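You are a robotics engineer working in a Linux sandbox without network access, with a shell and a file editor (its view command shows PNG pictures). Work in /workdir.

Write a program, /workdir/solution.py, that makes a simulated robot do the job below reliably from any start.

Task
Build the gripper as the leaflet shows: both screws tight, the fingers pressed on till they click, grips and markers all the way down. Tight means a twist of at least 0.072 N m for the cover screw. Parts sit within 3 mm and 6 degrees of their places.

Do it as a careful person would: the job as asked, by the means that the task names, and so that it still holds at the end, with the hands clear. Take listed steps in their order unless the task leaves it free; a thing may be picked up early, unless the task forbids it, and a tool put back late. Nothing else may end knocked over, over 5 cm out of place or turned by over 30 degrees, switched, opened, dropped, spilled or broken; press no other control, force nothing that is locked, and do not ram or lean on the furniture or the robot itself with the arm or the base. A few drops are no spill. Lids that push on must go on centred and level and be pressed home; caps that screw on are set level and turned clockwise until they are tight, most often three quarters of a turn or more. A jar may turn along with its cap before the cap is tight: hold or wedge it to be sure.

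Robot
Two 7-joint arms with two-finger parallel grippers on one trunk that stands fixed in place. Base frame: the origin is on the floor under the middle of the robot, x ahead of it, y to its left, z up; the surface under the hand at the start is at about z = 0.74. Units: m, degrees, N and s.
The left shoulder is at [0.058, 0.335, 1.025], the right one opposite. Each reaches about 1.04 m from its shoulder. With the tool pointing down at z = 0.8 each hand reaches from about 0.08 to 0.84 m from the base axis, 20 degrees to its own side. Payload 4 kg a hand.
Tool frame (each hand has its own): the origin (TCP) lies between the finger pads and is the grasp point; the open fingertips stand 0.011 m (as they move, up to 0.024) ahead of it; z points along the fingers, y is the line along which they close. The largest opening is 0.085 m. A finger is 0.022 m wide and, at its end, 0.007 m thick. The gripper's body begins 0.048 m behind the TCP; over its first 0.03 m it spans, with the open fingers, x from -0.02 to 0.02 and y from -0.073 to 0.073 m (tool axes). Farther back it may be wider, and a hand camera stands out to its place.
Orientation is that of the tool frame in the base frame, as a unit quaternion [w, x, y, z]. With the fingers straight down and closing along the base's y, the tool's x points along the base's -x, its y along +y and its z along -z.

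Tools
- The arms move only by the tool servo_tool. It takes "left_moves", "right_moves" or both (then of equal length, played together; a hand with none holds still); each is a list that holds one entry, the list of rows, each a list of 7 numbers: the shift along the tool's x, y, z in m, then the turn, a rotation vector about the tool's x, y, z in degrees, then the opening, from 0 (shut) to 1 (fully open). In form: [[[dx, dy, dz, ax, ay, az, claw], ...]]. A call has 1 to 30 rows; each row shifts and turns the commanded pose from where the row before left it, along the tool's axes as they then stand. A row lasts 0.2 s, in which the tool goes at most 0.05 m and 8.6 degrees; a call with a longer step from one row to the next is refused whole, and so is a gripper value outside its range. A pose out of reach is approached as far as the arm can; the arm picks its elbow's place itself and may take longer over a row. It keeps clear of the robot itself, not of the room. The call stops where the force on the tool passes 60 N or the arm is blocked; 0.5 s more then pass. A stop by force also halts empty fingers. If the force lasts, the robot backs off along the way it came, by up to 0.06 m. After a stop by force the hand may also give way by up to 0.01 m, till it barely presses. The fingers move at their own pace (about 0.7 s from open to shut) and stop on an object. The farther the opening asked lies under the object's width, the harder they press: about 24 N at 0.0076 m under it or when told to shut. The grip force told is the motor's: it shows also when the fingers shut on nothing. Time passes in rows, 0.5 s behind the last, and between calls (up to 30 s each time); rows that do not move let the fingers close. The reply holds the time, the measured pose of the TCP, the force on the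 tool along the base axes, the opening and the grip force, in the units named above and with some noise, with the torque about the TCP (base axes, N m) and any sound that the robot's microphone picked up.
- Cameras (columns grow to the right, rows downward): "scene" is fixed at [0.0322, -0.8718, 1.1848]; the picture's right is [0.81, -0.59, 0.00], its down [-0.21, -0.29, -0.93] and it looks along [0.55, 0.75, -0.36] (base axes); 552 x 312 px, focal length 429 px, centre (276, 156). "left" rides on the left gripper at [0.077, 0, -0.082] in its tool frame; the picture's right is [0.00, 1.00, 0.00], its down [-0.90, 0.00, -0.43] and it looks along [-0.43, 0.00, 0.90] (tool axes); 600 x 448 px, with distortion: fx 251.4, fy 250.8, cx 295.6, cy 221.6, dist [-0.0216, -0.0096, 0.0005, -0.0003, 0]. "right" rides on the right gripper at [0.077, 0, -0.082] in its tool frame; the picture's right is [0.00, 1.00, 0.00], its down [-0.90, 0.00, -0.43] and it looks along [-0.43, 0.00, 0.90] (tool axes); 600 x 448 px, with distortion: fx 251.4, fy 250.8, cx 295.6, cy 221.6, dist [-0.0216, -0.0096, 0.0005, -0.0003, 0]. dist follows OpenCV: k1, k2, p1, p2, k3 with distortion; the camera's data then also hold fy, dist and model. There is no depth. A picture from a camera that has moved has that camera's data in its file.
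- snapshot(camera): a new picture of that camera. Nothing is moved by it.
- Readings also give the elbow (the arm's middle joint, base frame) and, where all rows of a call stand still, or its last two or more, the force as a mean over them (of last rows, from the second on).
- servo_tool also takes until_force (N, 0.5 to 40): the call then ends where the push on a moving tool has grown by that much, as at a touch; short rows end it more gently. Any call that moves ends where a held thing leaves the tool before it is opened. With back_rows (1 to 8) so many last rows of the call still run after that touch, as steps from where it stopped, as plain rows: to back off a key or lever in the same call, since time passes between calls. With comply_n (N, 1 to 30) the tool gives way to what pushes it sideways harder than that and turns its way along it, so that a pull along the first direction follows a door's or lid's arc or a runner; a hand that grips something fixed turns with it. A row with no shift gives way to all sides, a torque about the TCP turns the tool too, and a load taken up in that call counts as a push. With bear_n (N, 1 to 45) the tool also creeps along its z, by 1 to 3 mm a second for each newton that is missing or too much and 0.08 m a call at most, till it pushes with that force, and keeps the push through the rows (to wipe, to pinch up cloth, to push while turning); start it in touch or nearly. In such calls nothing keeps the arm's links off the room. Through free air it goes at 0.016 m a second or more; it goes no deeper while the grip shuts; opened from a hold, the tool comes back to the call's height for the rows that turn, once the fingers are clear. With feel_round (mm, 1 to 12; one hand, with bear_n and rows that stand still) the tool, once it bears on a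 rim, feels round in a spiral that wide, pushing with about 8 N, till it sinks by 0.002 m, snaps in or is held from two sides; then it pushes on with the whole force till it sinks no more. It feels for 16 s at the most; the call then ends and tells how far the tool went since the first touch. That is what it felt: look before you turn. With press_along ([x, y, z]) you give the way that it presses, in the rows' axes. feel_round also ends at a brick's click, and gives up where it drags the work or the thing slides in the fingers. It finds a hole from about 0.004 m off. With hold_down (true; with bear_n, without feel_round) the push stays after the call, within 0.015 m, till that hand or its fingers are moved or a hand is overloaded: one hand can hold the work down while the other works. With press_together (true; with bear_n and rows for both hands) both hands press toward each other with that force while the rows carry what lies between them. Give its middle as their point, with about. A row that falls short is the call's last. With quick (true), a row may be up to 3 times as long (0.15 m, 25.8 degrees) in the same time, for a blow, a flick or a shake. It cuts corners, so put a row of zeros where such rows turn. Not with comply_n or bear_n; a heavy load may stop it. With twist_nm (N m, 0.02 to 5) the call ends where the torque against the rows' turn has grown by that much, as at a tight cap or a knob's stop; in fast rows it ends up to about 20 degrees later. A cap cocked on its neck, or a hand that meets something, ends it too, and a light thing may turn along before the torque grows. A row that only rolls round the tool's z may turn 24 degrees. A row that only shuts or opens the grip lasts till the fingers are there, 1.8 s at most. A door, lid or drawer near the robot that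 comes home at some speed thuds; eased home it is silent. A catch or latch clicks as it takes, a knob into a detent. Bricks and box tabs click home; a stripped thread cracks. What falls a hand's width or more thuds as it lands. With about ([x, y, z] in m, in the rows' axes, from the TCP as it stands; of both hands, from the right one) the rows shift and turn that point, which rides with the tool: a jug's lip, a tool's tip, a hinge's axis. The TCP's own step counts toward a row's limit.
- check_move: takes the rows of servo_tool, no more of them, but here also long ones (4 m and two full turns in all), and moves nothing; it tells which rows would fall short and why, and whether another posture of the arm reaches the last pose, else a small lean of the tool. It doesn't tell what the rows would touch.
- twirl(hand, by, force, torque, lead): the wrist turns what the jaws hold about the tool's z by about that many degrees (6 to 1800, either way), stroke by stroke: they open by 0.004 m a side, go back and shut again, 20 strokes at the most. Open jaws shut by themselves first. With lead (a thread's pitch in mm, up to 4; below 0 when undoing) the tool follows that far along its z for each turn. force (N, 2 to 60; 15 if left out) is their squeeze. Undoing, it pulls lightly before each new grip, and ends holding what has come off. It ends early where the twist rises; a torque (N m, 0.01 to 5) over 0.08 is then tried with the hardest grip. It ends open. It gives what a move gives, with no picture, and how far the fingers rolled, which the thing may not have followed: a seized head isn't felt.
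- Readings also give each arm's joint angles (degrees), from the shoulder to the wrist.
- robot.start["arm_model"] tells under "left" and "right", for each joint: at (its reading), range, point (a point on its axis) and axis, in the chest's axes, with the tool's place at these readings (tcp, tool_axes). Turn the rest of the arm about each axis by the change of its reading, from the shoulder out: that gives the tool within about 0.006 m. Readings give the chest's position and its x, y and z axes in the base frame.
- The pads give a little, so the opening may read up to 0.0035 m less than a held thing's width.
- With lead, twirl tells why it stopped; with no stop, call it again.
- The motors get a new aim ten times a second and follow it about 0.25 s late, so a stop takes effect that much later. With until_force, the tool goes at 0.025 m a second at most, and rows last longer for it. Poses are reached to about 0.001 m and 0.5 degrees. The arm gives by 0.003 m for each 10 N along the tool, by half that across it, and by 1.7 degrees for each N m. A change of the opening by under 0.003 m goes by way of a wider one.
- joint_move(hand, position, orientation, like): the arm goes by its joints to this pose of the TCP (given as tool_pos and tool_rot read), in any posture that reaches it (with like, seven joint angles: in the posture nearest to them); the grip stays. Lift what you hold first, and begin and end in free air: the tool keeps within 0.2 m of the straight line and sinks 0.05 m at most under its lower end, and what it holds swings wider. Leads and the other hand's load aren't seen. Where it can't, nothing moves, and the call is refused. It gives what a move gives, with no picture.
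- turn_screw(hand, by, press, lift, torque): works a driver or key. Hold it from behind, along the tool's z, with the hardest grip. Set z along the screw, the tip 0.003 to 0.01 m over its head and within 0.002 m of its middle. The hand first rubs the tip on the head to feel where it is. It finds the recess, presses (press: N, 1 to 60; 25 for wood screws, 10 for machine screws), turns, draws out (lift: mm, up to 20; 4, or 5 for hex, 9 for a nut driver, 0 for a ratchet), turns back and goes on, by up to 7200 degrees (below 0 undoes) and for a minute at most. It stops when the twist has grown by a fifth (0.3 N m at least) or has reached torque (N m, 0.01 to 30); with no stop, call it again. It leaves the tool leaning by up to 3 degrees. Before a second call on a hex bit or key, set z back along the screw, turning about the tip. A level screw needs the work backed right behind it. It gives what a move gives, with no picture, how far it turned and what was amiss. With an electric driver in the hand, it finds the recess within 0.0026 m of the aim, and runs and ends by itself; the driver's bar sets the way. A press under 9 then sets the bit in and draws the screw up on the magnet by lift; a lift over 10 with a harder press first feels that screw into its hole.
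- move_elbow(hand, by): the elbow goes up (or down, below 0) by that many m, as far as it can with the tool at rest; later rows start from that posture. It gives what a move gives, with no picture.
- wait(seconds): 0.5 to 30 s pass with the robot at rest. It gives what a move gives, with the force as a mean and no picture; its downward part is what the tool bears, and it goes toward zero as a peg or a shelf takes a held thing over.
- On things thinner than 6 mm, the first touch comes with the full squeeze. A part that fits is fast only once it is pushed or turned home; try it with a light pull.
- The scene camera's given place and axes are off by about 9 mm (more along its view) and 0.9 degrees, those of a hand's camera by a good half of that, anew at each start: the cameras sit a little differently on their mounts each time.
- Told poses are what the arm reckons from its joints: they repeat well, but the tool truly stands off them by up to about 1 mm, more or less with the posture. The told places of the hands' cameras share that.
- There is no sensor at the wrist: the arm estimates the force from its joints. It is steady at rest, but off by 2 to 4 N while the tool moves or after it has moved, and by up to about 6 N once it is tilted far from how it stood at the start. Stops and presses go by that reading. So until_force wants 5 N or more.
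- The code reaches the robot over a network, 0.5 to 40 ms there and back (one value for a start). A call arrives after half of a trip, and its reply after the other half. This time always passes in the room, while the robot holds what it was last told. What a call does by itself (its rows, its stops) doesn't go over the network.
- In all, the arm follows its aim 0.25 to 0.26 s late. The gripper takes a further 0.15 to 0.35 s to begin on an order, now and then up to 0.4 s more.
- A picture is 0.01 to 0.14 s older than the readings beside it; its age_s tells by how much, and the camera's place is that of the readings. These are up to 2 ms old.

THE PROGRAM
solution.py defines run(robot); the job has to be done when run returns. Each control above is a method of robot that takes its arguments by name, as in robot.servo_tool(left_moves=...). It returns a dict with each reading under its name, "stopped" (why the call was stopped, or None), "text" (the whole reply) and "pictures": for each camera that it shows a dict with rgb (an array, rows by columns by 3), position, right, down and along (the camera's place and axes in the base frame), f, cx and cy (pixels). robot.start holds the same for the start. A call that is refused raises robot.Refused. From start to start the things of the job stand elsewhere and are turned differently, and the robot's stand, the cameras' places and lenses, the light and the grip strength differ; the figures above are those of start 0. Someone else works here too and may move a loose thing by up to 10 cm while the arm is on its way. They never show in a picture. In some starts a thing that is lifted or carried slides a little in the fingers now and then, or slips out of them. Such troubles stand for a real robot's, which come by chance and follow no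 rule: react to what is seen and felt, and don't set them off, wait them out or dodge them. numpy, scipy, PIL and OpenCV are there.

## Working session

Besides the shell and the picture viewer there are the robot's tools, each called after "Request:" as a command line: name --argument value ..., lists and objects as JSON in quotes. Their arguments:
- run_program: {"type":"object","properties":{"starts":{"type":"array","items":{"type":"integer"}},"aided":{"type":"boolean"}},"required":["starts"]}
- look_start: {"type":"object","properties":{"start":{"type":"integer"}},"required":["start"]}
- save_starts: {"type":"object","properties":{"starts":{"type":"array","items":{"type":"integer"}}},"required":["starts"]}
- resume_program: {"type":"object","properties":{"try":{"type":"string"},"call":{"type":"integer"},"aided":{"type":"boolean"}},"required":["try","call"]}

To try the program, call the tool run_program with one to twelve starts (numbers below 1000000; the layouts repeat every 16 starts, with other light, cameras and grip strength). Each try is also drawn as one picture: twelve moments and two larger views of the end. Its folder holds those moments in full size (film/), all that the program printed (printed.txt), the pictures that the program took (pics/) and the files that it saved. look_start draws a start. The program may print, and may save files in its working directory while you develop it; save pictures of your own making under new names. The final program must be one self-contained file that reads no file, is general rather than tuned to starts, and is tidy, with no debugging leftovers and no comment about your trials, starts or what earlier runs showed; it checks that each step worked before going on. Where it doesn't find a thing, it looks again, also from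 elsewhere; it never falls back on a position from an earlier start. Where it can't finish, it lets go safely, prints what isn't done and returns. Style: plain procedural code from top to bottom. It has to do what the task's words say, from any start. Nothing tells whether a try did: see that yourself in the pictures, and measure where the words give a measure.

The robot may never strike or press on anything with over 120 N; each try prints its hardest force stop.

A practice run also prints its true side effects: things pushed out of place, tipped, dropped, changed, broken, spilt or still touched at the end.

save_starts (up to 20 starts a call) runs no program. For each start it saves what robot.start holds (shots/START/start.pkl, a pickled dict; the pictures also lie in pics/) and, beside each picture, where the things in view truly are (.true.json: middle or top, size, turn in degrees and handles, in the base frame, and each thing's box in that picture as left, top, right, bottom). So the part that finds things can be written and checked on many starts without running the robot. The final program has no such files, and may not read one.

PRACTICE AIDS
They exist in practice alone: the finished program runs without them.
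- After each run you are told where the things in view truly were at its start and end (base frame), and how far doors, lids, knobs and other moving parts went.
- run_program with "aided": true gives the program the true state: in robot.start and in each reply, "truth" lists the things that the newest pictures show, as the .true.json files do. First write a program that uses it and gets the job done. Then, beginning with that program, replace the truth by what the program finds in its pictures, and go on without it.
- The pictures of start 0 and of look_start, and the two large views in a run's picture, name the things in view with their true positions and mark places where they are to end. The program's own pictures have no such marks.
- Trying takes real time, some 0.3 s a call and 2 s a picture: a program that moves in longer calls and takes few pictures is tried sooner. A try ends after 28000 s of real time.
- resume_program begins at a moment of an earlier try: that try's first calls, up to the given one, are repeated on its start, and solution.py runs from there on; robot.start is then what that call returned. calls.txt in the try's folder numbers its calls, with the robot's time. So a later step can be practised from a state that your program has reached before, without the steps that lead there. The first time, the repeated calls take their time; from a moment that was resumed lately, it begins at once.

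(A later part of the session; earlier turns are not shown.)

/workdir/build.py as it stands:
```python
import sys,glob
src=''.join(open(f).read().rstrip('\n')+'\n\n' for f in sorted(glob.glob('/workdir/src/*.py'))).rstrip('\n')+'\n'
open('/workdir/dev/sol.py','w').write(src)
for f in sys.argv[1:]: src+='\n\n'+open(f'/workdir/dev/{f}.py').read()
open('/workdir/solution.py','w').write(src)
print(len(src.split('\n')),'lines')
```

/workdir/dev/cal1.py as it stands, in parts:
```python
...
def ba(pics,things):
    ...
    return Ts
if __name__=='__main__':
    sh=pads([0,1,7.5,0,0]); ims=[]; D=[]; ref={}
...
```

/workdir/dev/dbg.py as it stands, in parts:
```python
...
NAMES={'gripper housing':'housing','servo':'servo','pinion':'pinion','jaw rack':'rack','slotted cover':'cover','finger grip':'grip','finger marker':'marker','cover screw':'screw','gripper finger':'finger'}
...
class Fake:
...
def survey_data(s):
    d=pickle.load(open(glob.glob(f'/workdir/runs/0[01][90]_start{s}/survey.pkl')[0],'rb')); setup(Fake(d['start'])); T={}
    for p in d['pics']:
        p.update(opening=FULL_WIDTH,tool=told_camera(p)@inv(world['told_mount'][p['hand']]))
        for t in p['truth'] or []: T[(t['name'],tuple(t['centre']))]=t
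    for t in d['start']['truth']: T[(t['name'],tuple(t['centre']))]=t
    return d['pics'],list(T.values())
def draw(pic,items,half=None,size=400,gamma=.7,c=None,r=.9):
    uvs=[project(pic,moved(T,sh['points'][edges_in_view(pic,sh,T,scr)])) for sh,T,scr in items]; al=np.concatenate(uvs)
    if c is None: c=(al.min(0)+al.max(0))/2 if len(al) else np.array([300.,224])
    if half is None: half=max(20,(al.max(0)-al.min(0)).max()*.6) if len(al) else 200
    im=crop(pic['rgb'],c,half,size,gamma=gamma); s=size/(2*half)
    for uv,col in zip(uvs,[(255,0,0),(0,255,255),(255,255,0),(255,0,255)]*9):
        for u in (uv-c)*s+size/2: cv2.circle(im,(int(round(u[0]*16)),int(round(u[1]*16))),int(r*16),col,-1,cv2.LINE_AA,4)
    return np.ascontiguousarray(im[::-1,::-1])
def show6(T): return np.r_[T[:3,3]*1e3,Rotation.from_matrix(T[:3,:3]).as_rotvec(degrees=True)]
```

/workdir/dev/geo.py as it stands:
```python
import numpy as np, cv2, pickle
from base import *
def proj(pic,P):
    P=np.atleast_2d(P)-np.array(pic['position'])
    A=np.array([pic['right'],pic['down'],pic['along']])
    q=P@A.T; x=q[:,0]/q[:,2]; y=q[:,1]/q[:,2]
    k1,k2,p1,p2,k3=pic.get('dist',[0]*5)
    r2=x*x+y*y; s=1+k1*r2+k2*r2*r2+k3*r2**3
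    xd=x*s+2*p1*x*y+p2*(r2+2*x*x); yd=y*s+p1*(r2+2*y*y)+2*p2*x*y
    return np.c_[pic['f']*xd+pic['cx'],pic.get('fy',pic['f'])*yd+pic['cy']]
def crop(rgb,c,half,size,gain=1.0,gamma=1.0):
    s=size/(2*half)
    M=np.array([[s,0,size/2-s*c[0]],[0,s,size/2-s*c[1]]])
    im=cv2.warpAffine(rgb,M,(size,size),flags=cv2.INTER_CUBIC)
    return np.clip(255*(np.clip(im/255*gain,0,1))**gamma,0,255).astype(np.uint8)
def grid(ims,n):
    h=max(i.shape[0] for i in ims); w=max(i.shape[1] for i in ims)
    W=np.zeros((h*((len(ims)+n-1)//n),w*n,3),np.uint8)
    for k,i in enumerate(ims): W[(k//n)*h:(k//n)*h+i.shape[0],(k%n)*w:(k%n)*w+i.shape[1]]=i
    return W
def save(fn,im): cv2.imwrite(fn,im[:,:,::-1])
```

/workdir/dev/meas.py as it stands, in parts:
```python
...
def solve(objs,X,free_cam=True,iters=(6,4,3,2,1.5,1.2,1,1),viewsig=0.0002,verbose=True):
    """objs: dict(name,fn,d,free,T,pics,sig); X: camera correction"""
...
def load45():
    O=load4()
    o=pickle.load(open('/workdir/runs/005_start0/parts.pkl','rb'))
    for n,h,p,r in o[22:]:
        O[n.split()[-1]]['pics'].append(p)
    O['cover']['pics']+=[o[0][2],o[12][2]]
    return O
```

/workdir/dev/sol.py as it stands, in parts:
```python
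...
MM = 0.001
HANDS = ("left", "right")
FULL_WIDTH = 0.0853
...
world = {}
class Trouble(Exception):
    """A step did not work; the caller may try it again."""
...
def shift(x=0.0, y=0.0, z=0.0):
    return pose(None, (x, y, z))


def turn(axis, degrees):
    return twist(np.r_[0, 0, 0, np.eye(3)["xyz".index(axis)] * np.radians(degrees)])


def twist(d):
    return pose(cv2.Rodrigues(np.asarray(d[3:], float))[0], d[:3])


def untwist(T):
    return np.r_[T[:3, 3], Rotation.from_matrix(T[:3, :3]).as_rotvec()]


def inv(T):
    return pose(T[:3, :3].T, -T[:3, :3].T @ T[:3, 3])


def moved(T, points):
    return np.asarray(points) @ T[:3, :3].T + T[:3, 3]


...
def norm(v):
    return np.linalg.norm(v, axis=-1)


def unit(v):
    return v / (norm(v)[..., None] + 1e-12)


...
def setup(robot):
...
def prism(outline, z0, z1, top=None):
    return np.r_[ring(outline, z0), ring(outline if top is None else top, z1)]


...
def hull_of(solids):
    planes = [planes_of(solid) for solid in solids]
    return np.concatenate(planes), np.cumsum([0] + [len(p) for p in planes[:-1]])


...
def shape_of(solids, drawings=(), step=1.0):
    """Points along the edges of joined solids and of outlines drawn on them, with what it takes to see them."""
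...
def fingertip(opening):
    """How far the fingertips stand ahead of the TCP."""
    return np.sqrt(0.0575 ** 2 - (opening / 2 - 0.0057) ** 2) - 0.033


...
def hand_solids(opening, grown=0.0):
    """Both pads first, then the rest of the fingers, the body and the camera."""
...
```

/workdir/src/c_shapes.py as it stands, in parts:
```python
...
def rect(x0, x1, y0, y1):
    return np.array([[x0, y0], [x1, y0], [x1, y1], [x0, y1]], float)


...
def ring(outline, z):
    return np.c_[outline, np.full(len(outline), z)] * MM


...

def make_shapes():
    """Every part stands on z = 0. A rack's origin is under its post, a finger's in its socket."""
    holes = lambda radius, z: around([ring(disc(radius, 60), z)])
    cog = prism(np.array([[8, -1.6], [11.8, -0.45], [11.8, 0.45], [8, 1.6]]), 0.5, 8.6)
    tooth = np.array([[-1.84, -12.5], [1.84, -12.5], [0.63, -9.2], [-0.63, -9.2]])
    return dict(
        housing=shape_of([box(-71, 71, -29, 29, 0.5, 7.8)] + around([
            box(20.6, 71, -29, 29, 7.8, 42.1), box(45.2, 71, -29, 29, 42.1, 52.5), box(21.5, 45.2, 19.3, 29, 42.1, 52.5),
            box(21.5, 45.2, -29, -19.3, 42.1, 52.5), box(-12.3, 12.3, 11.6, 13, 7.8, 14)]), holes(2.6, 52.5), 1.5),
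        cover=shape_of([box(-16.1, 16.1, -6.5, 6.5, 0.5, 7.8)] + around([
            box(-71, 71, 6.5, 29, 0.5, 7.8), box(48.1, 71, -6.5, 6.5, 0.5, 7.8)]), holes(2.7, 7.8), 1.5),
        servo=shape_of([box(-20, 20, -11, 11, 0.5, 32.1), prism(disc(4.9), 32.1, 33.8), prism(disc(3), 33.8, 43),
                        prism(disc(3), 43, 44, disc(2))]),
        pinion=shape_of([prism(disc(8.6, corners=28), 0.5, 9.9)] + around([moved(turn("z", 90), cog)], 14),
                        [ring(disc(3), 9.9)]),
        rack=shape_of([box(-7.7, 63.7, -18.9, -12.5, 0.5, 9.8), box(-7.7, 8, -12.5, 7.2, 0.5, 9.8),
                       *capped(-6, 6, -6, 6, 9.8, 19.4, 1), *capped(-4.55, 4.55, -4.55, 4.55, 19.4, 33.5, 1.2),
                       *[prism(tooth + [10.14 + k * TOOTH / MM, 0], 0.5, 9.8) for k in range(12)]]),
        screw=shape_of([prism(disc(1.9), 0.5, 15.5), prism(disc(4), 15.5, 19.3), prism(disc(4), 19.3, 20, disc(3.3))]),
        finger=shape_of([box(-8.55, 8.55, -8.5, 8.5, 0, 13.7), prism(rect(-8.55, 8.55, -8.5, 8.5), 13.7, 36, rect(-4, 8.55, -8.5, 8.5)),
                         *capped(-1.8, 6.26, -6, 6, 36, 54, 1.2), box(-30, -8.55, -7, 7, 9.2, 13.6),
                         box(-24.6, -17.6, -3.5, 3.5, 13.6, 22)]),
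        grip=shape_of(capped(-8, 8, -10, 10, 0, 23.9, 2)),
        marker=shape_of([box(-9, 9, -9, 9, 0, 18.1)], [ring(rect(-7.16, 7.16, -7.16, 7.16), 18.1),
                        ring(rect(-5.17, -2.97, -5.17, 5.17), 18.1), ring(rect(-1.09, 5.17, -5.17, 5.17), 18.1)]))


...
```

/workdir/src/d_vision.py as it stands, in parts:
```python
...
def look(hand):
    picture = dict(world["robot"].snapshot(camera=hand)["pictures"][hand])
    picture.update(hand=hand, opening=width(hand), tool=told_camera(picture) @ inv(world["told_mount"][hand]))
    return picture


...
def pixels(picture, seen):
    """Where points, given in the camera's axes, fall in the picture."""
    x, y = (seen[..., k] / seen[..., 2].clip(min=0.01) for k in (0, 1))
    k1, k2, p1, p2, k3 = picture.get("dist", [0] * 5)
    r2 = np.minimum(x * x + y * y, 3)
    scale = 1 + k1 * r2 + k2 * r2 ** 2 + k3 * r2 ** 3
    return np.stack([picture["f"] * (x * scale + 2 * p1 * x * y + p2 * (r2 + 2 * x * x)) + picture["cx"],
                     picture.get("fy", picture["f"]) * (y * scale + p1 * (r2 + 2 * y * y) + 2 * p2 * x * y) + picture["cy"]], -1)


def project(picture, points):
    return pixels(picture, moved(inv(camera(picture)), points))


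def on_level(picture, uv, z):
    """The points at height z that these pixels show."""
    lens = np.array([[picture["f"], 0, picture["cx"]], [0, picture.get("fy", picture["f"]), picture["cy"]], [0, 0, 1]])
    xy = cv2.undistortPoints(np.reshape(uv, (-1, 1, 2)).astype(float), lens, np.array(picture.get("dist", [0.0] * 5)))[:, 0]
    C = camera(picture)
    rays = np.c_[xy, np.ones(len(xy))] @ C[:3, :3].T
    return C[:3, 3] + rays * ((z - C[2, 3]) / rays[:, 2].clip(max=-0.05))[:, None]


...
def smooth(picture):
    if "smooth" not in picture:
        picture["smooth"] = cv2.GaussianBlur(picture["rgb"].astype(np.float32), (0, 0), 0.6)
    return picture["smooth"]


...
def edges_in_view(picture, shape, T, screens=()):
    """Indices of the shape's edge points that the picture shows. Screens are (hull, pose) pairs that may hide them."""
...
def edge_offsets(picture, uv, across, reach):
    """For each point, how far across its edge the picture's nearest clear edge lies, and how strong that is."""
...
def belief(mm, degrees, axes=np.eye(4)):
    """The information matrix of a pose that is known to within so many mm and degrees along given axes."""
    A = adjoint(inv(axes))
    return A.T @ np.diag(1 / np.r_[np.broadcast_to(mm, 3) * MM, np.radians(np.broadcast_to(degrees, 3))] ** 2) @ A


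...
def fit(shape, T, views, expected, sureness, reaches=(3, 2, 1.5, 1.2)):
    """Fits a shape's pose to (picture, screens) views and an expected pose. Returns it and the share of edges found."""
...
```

View /workdir/v/a.png

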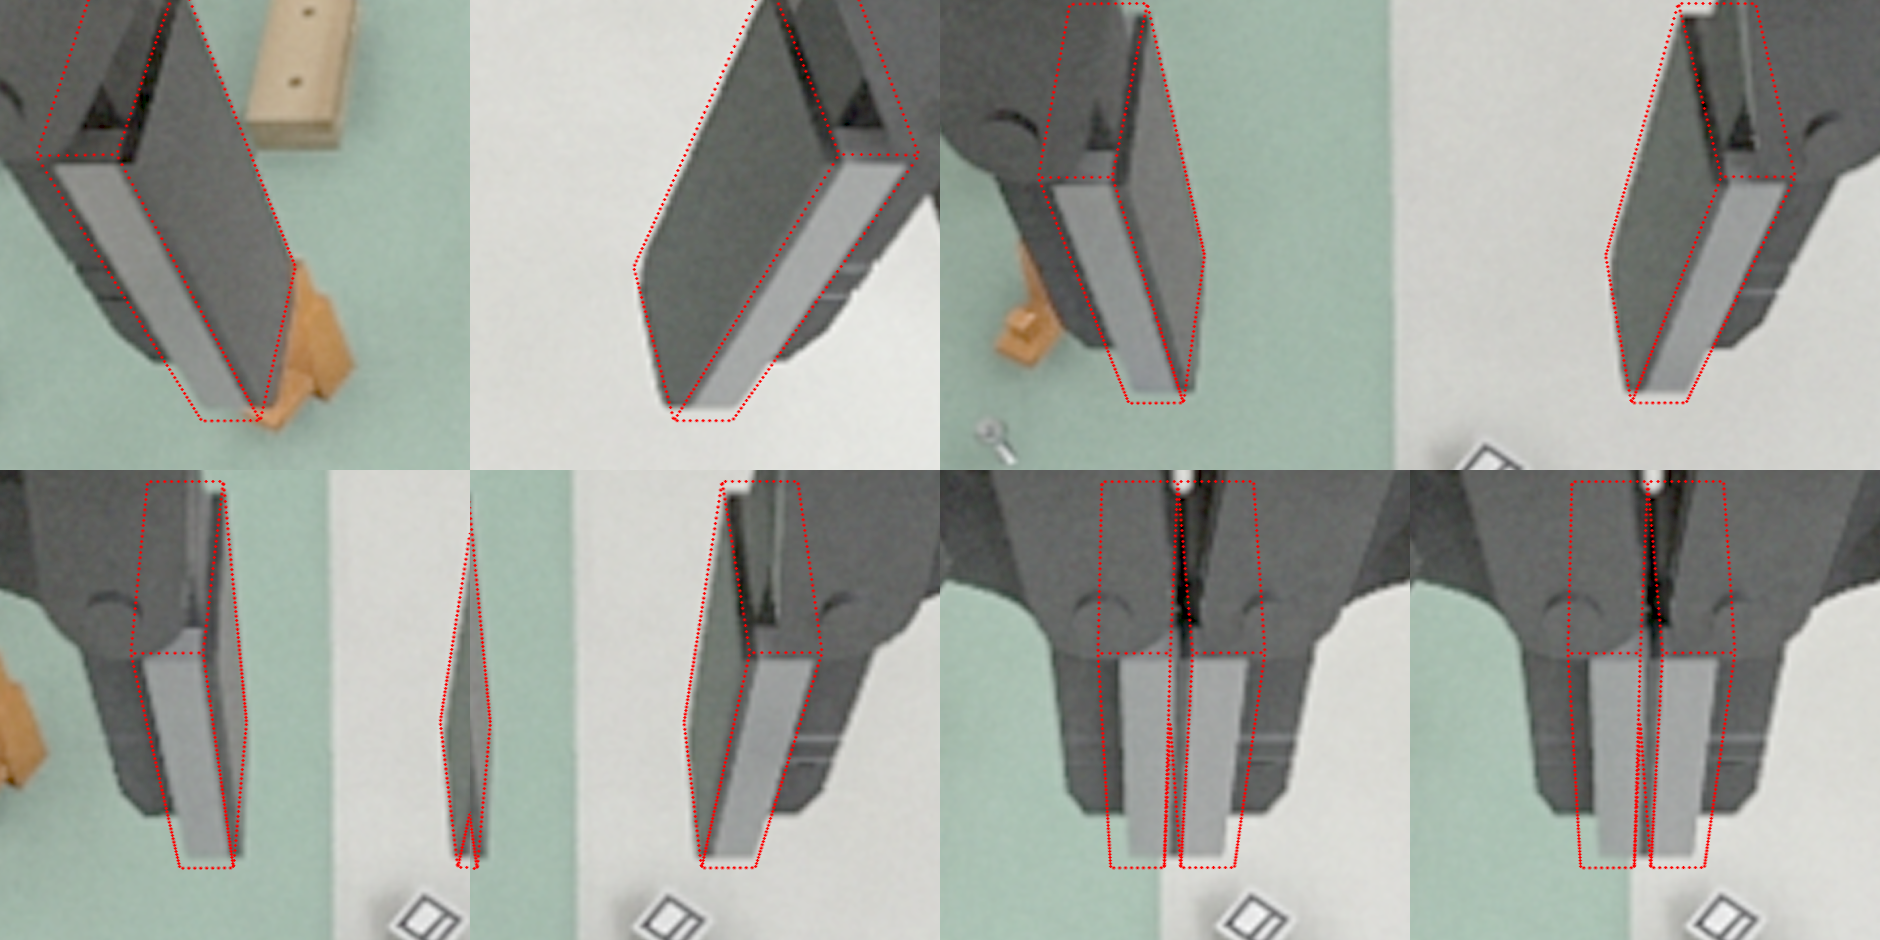

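```bash
cd /workdir; python - <<'E'
s=open('/workdir/src/d_vision.py').read()
s=s.replace('''    return np.stack([picture["f"] * (x * scale + 2 * p1 * x * y + p2 * (r2 + 2 * x * x)) + picture["cx"],
                     picture.get("fy", picture["f"]) * (y * scale + p1 * (r2 + 2 * y * y) + 2 * p2 * x * y) + picture["cy"]], -1)''',
'''    u, v = x * scale + 2 * p1 * x * y + p2 * (r2 + 2 * x * x), y * scale + p1 * (r2 + 2 * y * y) + 2 * p2 * x * y
    return np.stack([picture["f"] * u + picture["cx"], picture.get("fy", picture["f"]) * v + picture["cy"]], -1) - 0.5''')
s=s.replace('''np.reshape(uv, (-1, 1, 2)).astype(float), lens''','''np.reshape(uv, (-1, 1, 2)) + 0.5, lens''')
s+='''

def edge_maps(picture):
    """For eight directions, how clearly an edge runs across that direction at or beside each pixel."""
    if "edges" not in picture:
        image = smooth(picture)
        du, dv = (cv2.Sobel(image, cv2.CV_32F, k, 1 - k) / 8 / (image.mean(2, keepdims=True) / 255 + 0.25) for k in (1, 0))
        slopes = np.array([norm(du * np.cos(a) + dv * np.sin(a)) for a in np.arange(8, dtype=np.float32) * np.pi / 8])
        clear = np.clip(slopes - 1.3 * np.roll(slopes, 4, 0) - 2, 0, None)
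        picture["edges"] = np.array([cv2.GaussianBlur(cv2.dilate(c / (c + 12), np.ones((3, 3))), (0, 0), 0.8) for c in clear])
    return picture["edges"]


def slide(picture, shape, T, screens, span):
    """Slides a shape's edges over the picture, by up to span pixels. Returns the best match and its shift in pixels."""
    k = edges_in_view(picture, shape, T, screens)
    if len(k) < 8:
        return 0.0, np.zeros(2)
    k = k[::1 + len(k) // 150]
    uv = project(picture, moved(T, shape["points"][k]))
    along = project(picture, moved(T, shape["points"][k] + 1e-4 * shape["along"][k])) - uv
    direction = np.round(np.arctan2(along[:, 0], -along[:, 1]) * 8 / np.pi).astype(int) % 8
    maps, steps = edge_maps(picture), np.arange(-span, span + 1)
    u, v = (np.clip(np.round(uv[:, [n]]).astype(int) + steps, 0, maps.shape[2 - n] - 1) for n in (0, 1))
    match = maps[direction[:, None, None], v[:, :, None], u[:, None, :]].sum(0) / (len(k) + 5)
    return match.max(), steps[list(np.unravel_index(match.argmax(), match.shape))][::-1]
'''
open('/workdir/src/d_vision.py','w').write(s)
E
python build.py; cat > dev/cal2.py <<'E'
from dbg import *
def pads(d,opening=FULL_WIDTH):
    y,tip=opening/2/MM,fingertip(opening)/MM
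    pad=prism(np.array([[-d[5],y+d[0]],[7,y+d[0]],[d[5],y+d[1]],[d[5],y+d[2]],[-d[5],y+d[2]]]),tip+d[4],tip+d[3])
    return shape_of([pad,pad*[1,-1,1]],step=.7)
if __name__=='__main__':
    setup(Fake(pickle.load(open('/workdir/shots/0/start.pkl','rb'))))
    X,O=pickle.load(open('/workdir/dev/m4.pkl','rb'))
    world['mount']['right']=world['told_mount']['right']@X['X']@turn('x',-np.degrees(.32/251))@turn('y',-np.degrees(.13/251))
    o=pickle.load(open('/workdir/runs/005_start0/parts.pkl','rb'))
    V=[dict(o[k][2],hand='right',tool=np.eye(4),w=o[k][3]['right_gripper_width']) for k in (0,2,4,6,8,14,16,18)]
    d=np.array([0.1,1.3,6.7,-1.2,-37,11.]); Y=np.eye(4); M=world['mount']['right']
    for reach in (2,2,1.5,1.2,1.2,1.2):
        H=np.zeros((12,12)); b=np.zeros(12); P=belief(.3,.1); H[:6,:6]=P; b[:6]=P@untwist(inv(Y)); H[6:,6:]=np.eye(6); R=[]
        for p in V:
            sh=pads(d,p['w']); k=edges_in_view(p,sh,Y,[(hull_of(hand_solids(p['w'],.5)[2:-1]),Y)]); pts=sh['points'][k]
            uv=project(p,moved(Y,pts)); al=unit(project(p,moved(Y,pts+1e-4*sh['along'][k]))-uv); ac=al[:,::-1]*[1,-1]
            off,g=edge_offsets(p,uv,ac,reach); G=np.stack([np.sum((project(p,moved(Y,pts+1e-5*a))-uv)*ac,1)/1e-5 for a in np.eye(3)],1)
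            y=p['w']/2/MM; tip=fingertip(p['w'])/MM; ay=np.abs(pts[:,1])/MM-y; sg=np.sign(pts[:,1]); z=pts[:,2]/MM-tip
            Js=np.c_[G[:,1]*sg*(abs(ay-d[0])<.01),G[:,1]*sg*(abs(ay-d[1])<.01),G[:,1]*sg*(abs(ay-d[2])<.01),G[:,2]*(abs(z-d[3])<.01),G[:,2]*(abs(z-d[4])<.01),G[:,0]*np.sign(pts[:,0])*(abs(abs(pts[:,0])/MM-d[5])<.01)]*MM
            J=np.c_[G,np.cross(pts,G),Js]; w=np.clip((g-5)/15,0,1)/(1+(off/(.3*reach))**2)/.36; H+=J.T@(J*w[:,None]); b+=J.T@(w*off); R.append(np.median(abs(off[g>10])))
        x=np.linalg.solve(H,b); Y=Y@twist(x[:6]); d+=x[6:]
    print(d,show6(Y),np.array(R)); ims=[]
    for p in V[5:]:
        sh=pads(d,p['w'])
        for s in (1,-1): ims.append(draw(p,[(sh,Y,[(hull_of(hand_solids(p['w'],.5)[2:-1]),Y)])],55,470,.5,c=project(p,np.array([[0,s*p['w']/2,0]]))[0]))
    save('/workdir/v/a.png',grid(ims[:4],4))
E
python dev/cal2.py
```

```text
595 lines
[  0.15   1.57   6.83   0.4  -36.75  10.87] [-0.01 -0.13  0.01 -0.01 -0.13 -0.06] [0.14 0.23 0.12 0.17 0.16 0.12 0.09 0.12]
```

View /workdir/v/a.png

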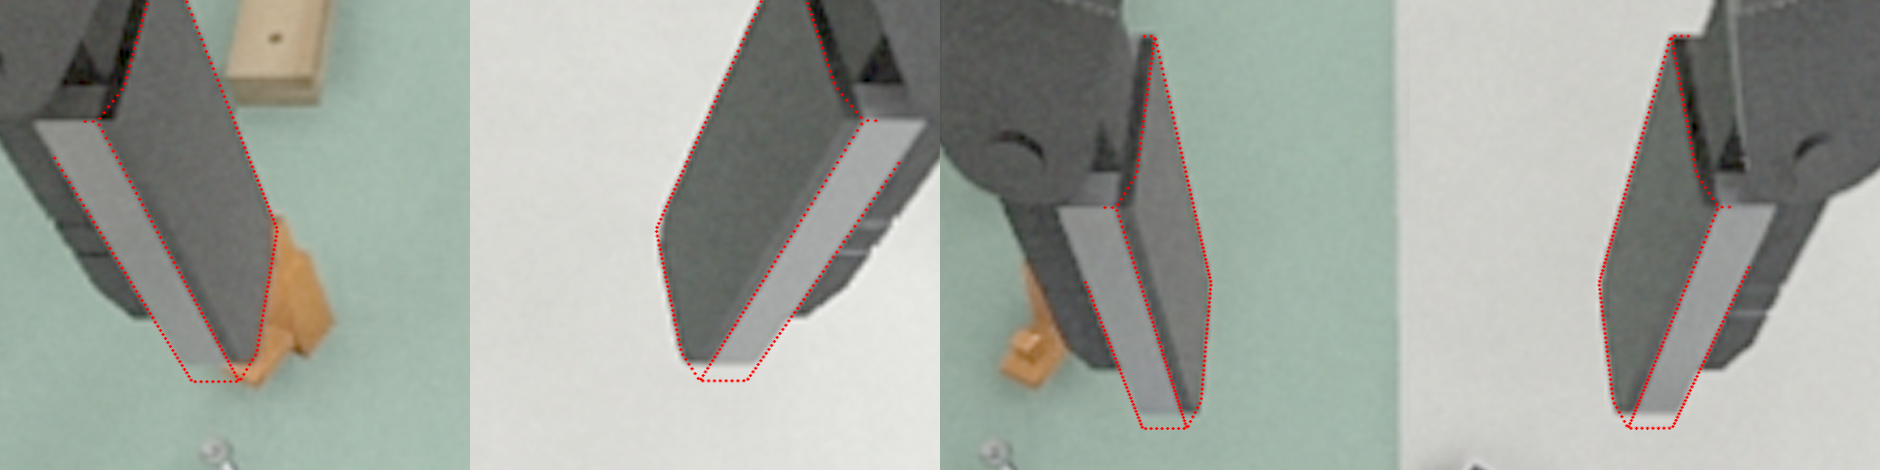

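```bash
cd /workdir; python - <<'E'
s=open('/workdir/src/c_shapes.py').read()
s=s.replace('''def make_shapes():''','''def only(shape, keep):
    return dict(shape, **{key: shape[key][keep] for key in ("points", "along", "skin", "face", "mate", "rounded")})


def make_shapes():''')
open('/workdir/src/c_shapes.py','w').write(s)
E
python build.py; cat > dev/cal2.py <<'E'
from dbg import *
def pads(d,opening=FULL_WIDTH):
    y,tip=opening/2/MM,fingertip(opening)/MM; x,c=d[5],d[6]
    outline=np.array([[x,d[4]],[x,d[3]-c],[x-c,d[3]],[c-x,d[3]],[-x,d[3]-c],[-x,d[4]]])+[0,tip]
    pad=prism(outline,y+d[0],y+d[2])[:,[0,2,1]]
    strip=ring(rect(y+d[1],y+d[2],tip+d[4],tip+d[3]-c),x)[:,[2,0,1]]
    sh=shape_of([pad,pad*[1,-1,1]],[strip[::-1][[0,1,2,3]]*1,strip*[1,-1,1]],step=.7); P=sh['points']/MM
    return only(sh,~((P[:,0]>x-.01)&(np.abs(P[:,1])<y+d[0]+.01))&~((P[:,2]>tip+d[3]-c-.01)&(P[:,2]<tip+d[3]-c+.01)))
if __name__=='__main__':
    setup(Fake(pickle.load(open('/workdir/shots/0/start.pkl','rb'))))
    X,O=pickle.load(open('/workdir/dev/m4.pkl','rb'))
    world['mount']['right']=world['told_mount']['right']@X['X']@turn('x',-np.degrees(.32/251))@turn('y',-np.degrees(.13/251))
    o=pickle.load(open('/workdir/runs/005_start0/parts.pkl','rb'))
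    V=[dict(o[k][2],hand='right',tool=np.eye(4),w=o[k][3]['right_gripper_width']) for k in (0,2,4,6,8,14,16,18)]
    d=np.array([0.15,1.57,6.8,.3,-36.8,10.9,3.0]); Y=np.eye(4); M=world['mount']['right']
    for reach in (2,2,1.5,1.2,1.2,1.2):
        H=np.zeros((13,13)); b=np.zeros(13); P=belief(.3,.1); H[:6,:6]=P; b[:6]=P@untwist(inv(Y)); H[6:,6:]=np.eye(7); R=[]
        for p in V:
            sh=pads(d,p['w']); k=edges_in_view(p,sh,Y,[(hull_of(hand_solids(p['w'],.5)[2:-1]),Y)]); pts=sh['points'][k]
            uv=project(p,moved(Y,pts)); al=unit(project(p,moved(Y,pts+1e-4*sh['along'][k]))-uv); ac=al[:,::-1]*[1,-1]
            off,g=edge_offsets(p,uv,ac,reach); G=np.stack([np.sum((project(p,moved(Y,pts+1e-5*a))-uv)*ac,1)/1e-5 for a in np.eye(3)],1)
            y=p['w']/2/MM; tip=fingertip(p['w'])/MM; ay=np.abs(pts[:,1])/MM-y; sg=np.sign(pts[:,1]); z=pts[:,2]/MM-tip; ch=(z>d[3]-d[6])&(abs(pts[:,0])/MM>d[5]-d[6]-.01)
            Js=np.c_[G[:,1]*sg*(abs(ay-d[0])<.01),G[:,1]*sg*(abs(ay-d[1])<.01),G[:,1]*sg*(abs(ay-d[2])<.01),G[:,2]*((abs(z-d[3])<.01)|ch),G[:,2]*(abs(z-d[4])<.01),G[:,0]*np.sign(pts[:,0])*((abs(abs(pts[:,0])/MM-d[5])<.01)|ch),-G[:,0]*np.sign(pts[:,0])*ch]*MM
            J=np.c_[G,np.cross(pts,G),Js]; w=np.clip((g-5)/15,0,1)/(1+(off/(.3*reach))**2)/.36; H+=J.T@(J*w[:,None]); b+=J.T@(w*off); R.append(np.median(abs(off[g>10])))
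        x=np.linalg.solve(H,b); Y=Y@twist(x[:6]); d+=x[6:]
    print(d,show6(Y),np.array(R)); ims=[]
    for p in V[5:]:
        sh=pads(d,p['w'])
        for s in (1,-1): ims.append(draw(p,[(sh,Y,[(hull_of(hand_solids(p['w'],.5)[2:-1]),Y)])],55,470,.5,c=project(p,np.array([[0,s*p['w']/2,0]]))[0]))
    save('/workdir/v/a.png',grid(ims[:4],4))
E
python dev/cal2.py
```

```text
599 lines
[  0.16   1.57   6.83   0.66 -36.73  10.89   3.42] [-0.03 -0.13  0.   -0.02 -0.08 -0.07] [0.12 0.23 0.12 0.16 0.17 0.08 0.08 0.11]
```

View /workdir/v/a.png

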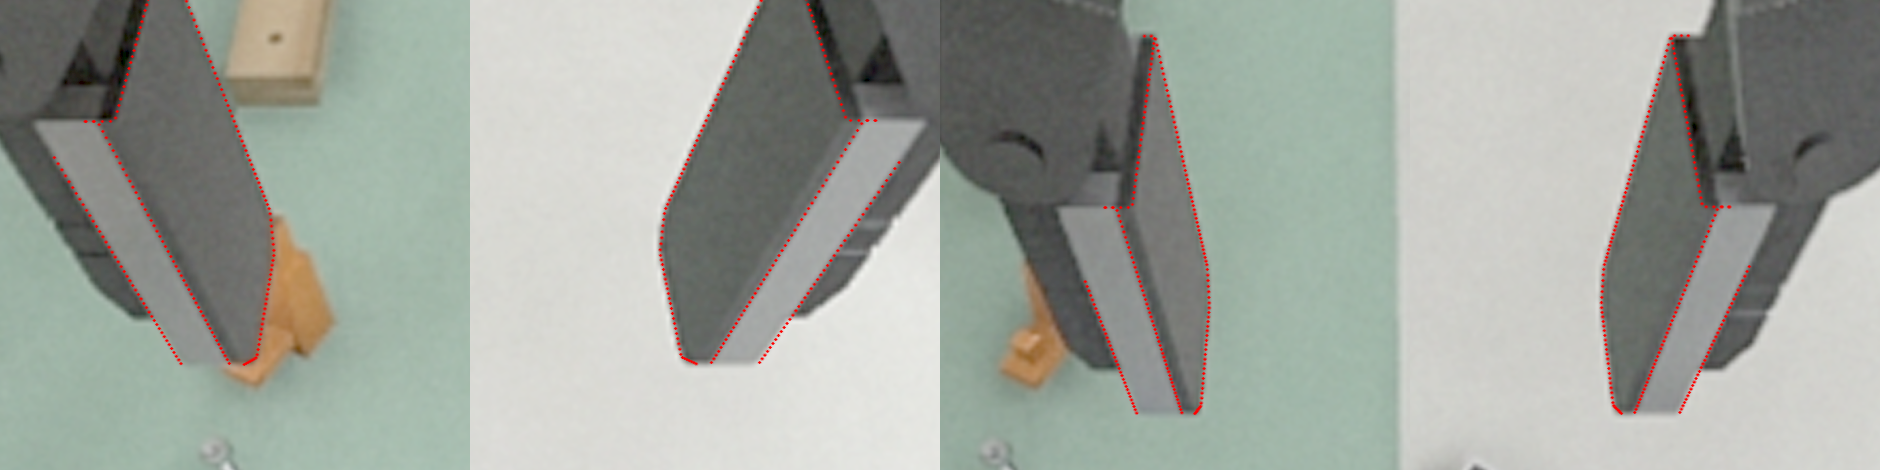

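```bash
cd /workdir; cat >> src/c_shapes.py <<'E'


def pads_shape(opening):
    """The two pads as the hand's own camera sees them: dark faces, cut corners and a light strip on the side."""
    y, tip = opening / 2 / MM, fingertip(opening) / MM
    outline = np.array([[10.9, -37.4], [10.9, -3.4], [7.5, 0], [-7.5, 0], [-10.9, -3.4], [-10.9, -37.4]]) + [0, tip]
    pad = prism(outline, y + 0.15, y + 6.83)[:, [0, 2, 1]]
    strip = ring(rect(y + 1.57, y + 6.83, tip - 37.4, tip - 3.4), 10.9)[:, [2, 0, 1]]
    shape = shape_of([pad, pad * [1, -1, 1]], [strip, strip * [1, -1, 1]], step=0.7)
    return only(shape, (shape["points"][:, 0] < 10.8 * MM) | (np.abs(shape["points"][:, 1]) > (y + 0.2) * MM))
E
cat >> src/d_vision.py <<'E'


def calibrate(hand, pictures):
    """Finds where a hand's camera really sits, from its open pads in the mean of several pictures."""
    told = world["mount"][hand] = world["told_mount"][hand]
    mean = {key: pictures[0][key] for key in ("f", "fy", "cx", "cy", "dist", "hand") if key in pictures[0]}
    mean.update(rgb=np.mean([picture["rgb"] for picture in pictures], 0), tool=np.eye(4))
    opening = pictures[0]["opening"]
    pads, linkage, sight = pads_shape(opening), hull_of(hand_solids(opening, 0.5)[2:-1]), moved(inv(told), [0, 0, 0])
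    results = []
    for depth in np.arange(-12, 13, 3) * MM:
        T = shift(*told[:3, :3] @ unit(sight) * depth)
        step = slide(mean, pads, T, [(linkage, T)], 28)[1]
        T = shift(*told[:3, :2] @ step * (sight[2] + depth) / mean["f"]) @ T
        for reaches in ((4, 3, 2), (2, 1.5, 1.2, 1.2)):
            T, support = fit(pads, T, [(mean, [(linkage, T)])], np.eye(4), belief(6, 0.35, told), reaches)
        results.append((support, T))
    support, T = max(results, key=lambda result: result[0])
    if support < 0.55:
        raise Trouble("the " + hand + " camera does not show the fingers clearly")
    world["mount"][hand] = inv(T) @ told
    return support
E
python build.py; cat > dev/cal3.py <<'E'
from cal1 import *
D=[]; ref={}
for s in range(16):
    pics,things=survey_data(s); things=[t for t in things if t['name'] in NAMES and NAMES[t['name']] in ('housing','cover','servo','finger','marker','grip') and not t['tilt']]
    for h in HANDS:
        ps=[p for p in pics if p['hand']==h]; q=calibrate(h,ps); A=world['mount'][h].copy()
        ba(ps,things); B=world['mount'][h]; ref[s,h]=B; D.append(show6(A@inv(B)))
        print(s,h[0],'%.2f'%q,show6(inv(world['told_mount'][h])@A).round(1),'diff',D[-1])
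print(np.mean(D,0),np.std(D,0))
E
python dev/cal3.py
```

```text
631 lines
0 l 0.97 [ 1.5  0.  -5.2 -0.2 -0.  -0.4] diff [-0.04 -0.1   0.8  -0.09  0.19  0.18]
0 r 0.97 [ 3.6  2.2 -8.   0.2 -0.   0.2] diff [ 0.22 -0.09  0.21  0.03 -0.03 -0.03]
1 l 0.97 [ 0.8  2.  -1.2  0.1 -0.2 -0. ] diff [ 0.27  0.05  0.86  0.05  0.11 -0.06]
1 r 0.98 [-1.   6.2 -9.9  0.2  0.2  0.1] diff [ 0.13 -0.42  0.14  0.08  0.13 -0.  ]
2 l 0.98 [ 4.2  5.9 -6.7  0.3 -0.2 -0.3] diff [ 0.29 -0.37  0.58 -0.1  -0.14 -0.03]
2 r 0.95 [ 8.  -1.1 11.6 -0.1 -0.  -0. ] diff [-0.07  0.1   0.44  0.02  0.    0.07]
3 l 0.94 [-6.  -3.8 -3.4  0.2 -0.2 -0.2] diff [ 0.03 -0.69  1.28 -0.19  0.06 -0.08]
3 r 0.92 [ 5.4  1.4  3.1 -0.3 -0.  -0.1] diff [ 0.21 -0.02  0.52 -0.08  0.06 -0.05]
4 l 0.98 [-2.2  5.4  4.7  0.4 -0.   0.1] diff [ 0.31 -0.5   0.56 -0.02 -0.05 -0.1 ]
4 r 0.90 [ 1.9  1.2 -5.3  0.1  0.2 -0.2] diff [ 0.13 -0.08  1.1   0.02  0.18  0.25]
5 l 0.95 [-4.8  1.7 -2.1  0.5  0.1  0. ] diff [-0.44  0.04  0.93  0.1  -0.12 -0.08]
5 r 0.97 [ 3.1  5.2 -2.7 -0.1 -0.3 -0. ] diff [ 0.27 -0.14  0.49 -0.17  0.23 -0.05]
6 l 0.96 [ 2.9  0.8  6.4  0.  -0.  -0.2] diff [-0.47  0.45  2.48  0.2  -0.03 -0.05]
6 r 0.92 [-0.5 -1.4 -2.3  0.3 -0.1  0.1] diff [ 0.1   0.23  1.33 -0.12 -0.11 -0.1 ]
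7 l 0.97 [-2.6 -1.2  8.  -0.  -0.1 -0.1] diff [ 0.3   0.68  2.12  0.21  0.11 -0.03]
7 r 0.93 [-2.8  2.9 11.5  0.4 -0.3 -0.1] diff [-0.7  -0.89  0.91 -0.4   0.25 -0.1 ]
8 l 0.91 [ 4.4  1.9  8.1  0.  -0.4 -0. ] diff [-0.19  0.01  1.3  -0.16  0.14 -0.27]
8 r 0.96 [ 2.7  2.3 -0.5 -0.   0.1  0.1] diff [ 0.07 -0.61  0.15 -0.    0.07  0.01]
9 l 0.96 [-3.2  3.5 -3.7  0.2  0.  -0.1] diff [-0.09 -0.54  0.68 -0.03 -0.06  0.01]
9 r 0.96 [ 0.3 -3.6  2.6  0.3 -0.2 -0.2] diff [-0.5   0.28  2.22 -0.29 -0.28  0.18]
10 l 0.87 [-0.6  2.2  8.3 -0.2 -0.1 -0.4] diff [ 0.99  0.18  1.98 -0.02  0.21 -0.03]
10 r 0.97 [ 2.7  1.4 -0.   0.5  0.2  0.1] diff [ 0.95  0.64 -0.23  0.15 -0.47  0.2 ]
11 l 0.97 [-2.2 -4.4 -3.2  0.5  0.2 -0.1] diff [-0.3  -0.54  1.05  0.09 -0.32  0.09]
11 r 0.97 [-1.3  0.4  0.4 -0.  -0.1  0. ] diff [-0.13 -0.71 -0.41 -0.09  0.09  0.09]
12 l 0.98 [ 8.2 -3.1 -2.2  0.3 -0.1  0. ] diff [ 0.26 -0.16  1.12  0.19 -0.23  0.11]
12 r 0.95 [ 1.8  2.5 -0.8  0.2  0.1 -0.4] diff [ 0.31 -0.72  0.69 -0.24  0.21  0.29]
13 l 0.97 [ 1.8 -0.6 -3.6 -0.2 -0.2 -0.1] diff [-0.01  0.6   0.69 -0.03  0.34 -0.14]
13 r 0.95 [-3.8 -3.1 -3.6 -0.1  0.1  0.1] diff [ 0.46  0.38  0.95 -0.03 -0.05 -0.04]
14 l 0.98 [-6.5 -3.9 -4.  -0.1  0.3  0.3] diff [ 0.08  0.54  1.1   0.35  0.07 -0.12]
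14 r 0.96 [-1.3 -3.7 -6.1 -0.3  0.1  0.1] diff [ 0.04 -0.6   0.75 -0.11  0.33  0.06]
15 l 0.95 [-0.8  0.5 -3.5  0.2  0.3  0.2] diff [-0.52  0.1   0.7   0.41  0.18  0.01]
15 r 0.94 [-1.2 -3.5 -3.8  0.2  0.3 -0.2] diff [-0.13 -0.58  0.72  0.11 -0.07  0.2 ]
[ 0.06 -0.11  0.88 -0.01  0.03  0.01] [0.37 0.44 0.64 0.17 0.19 0.12]
```

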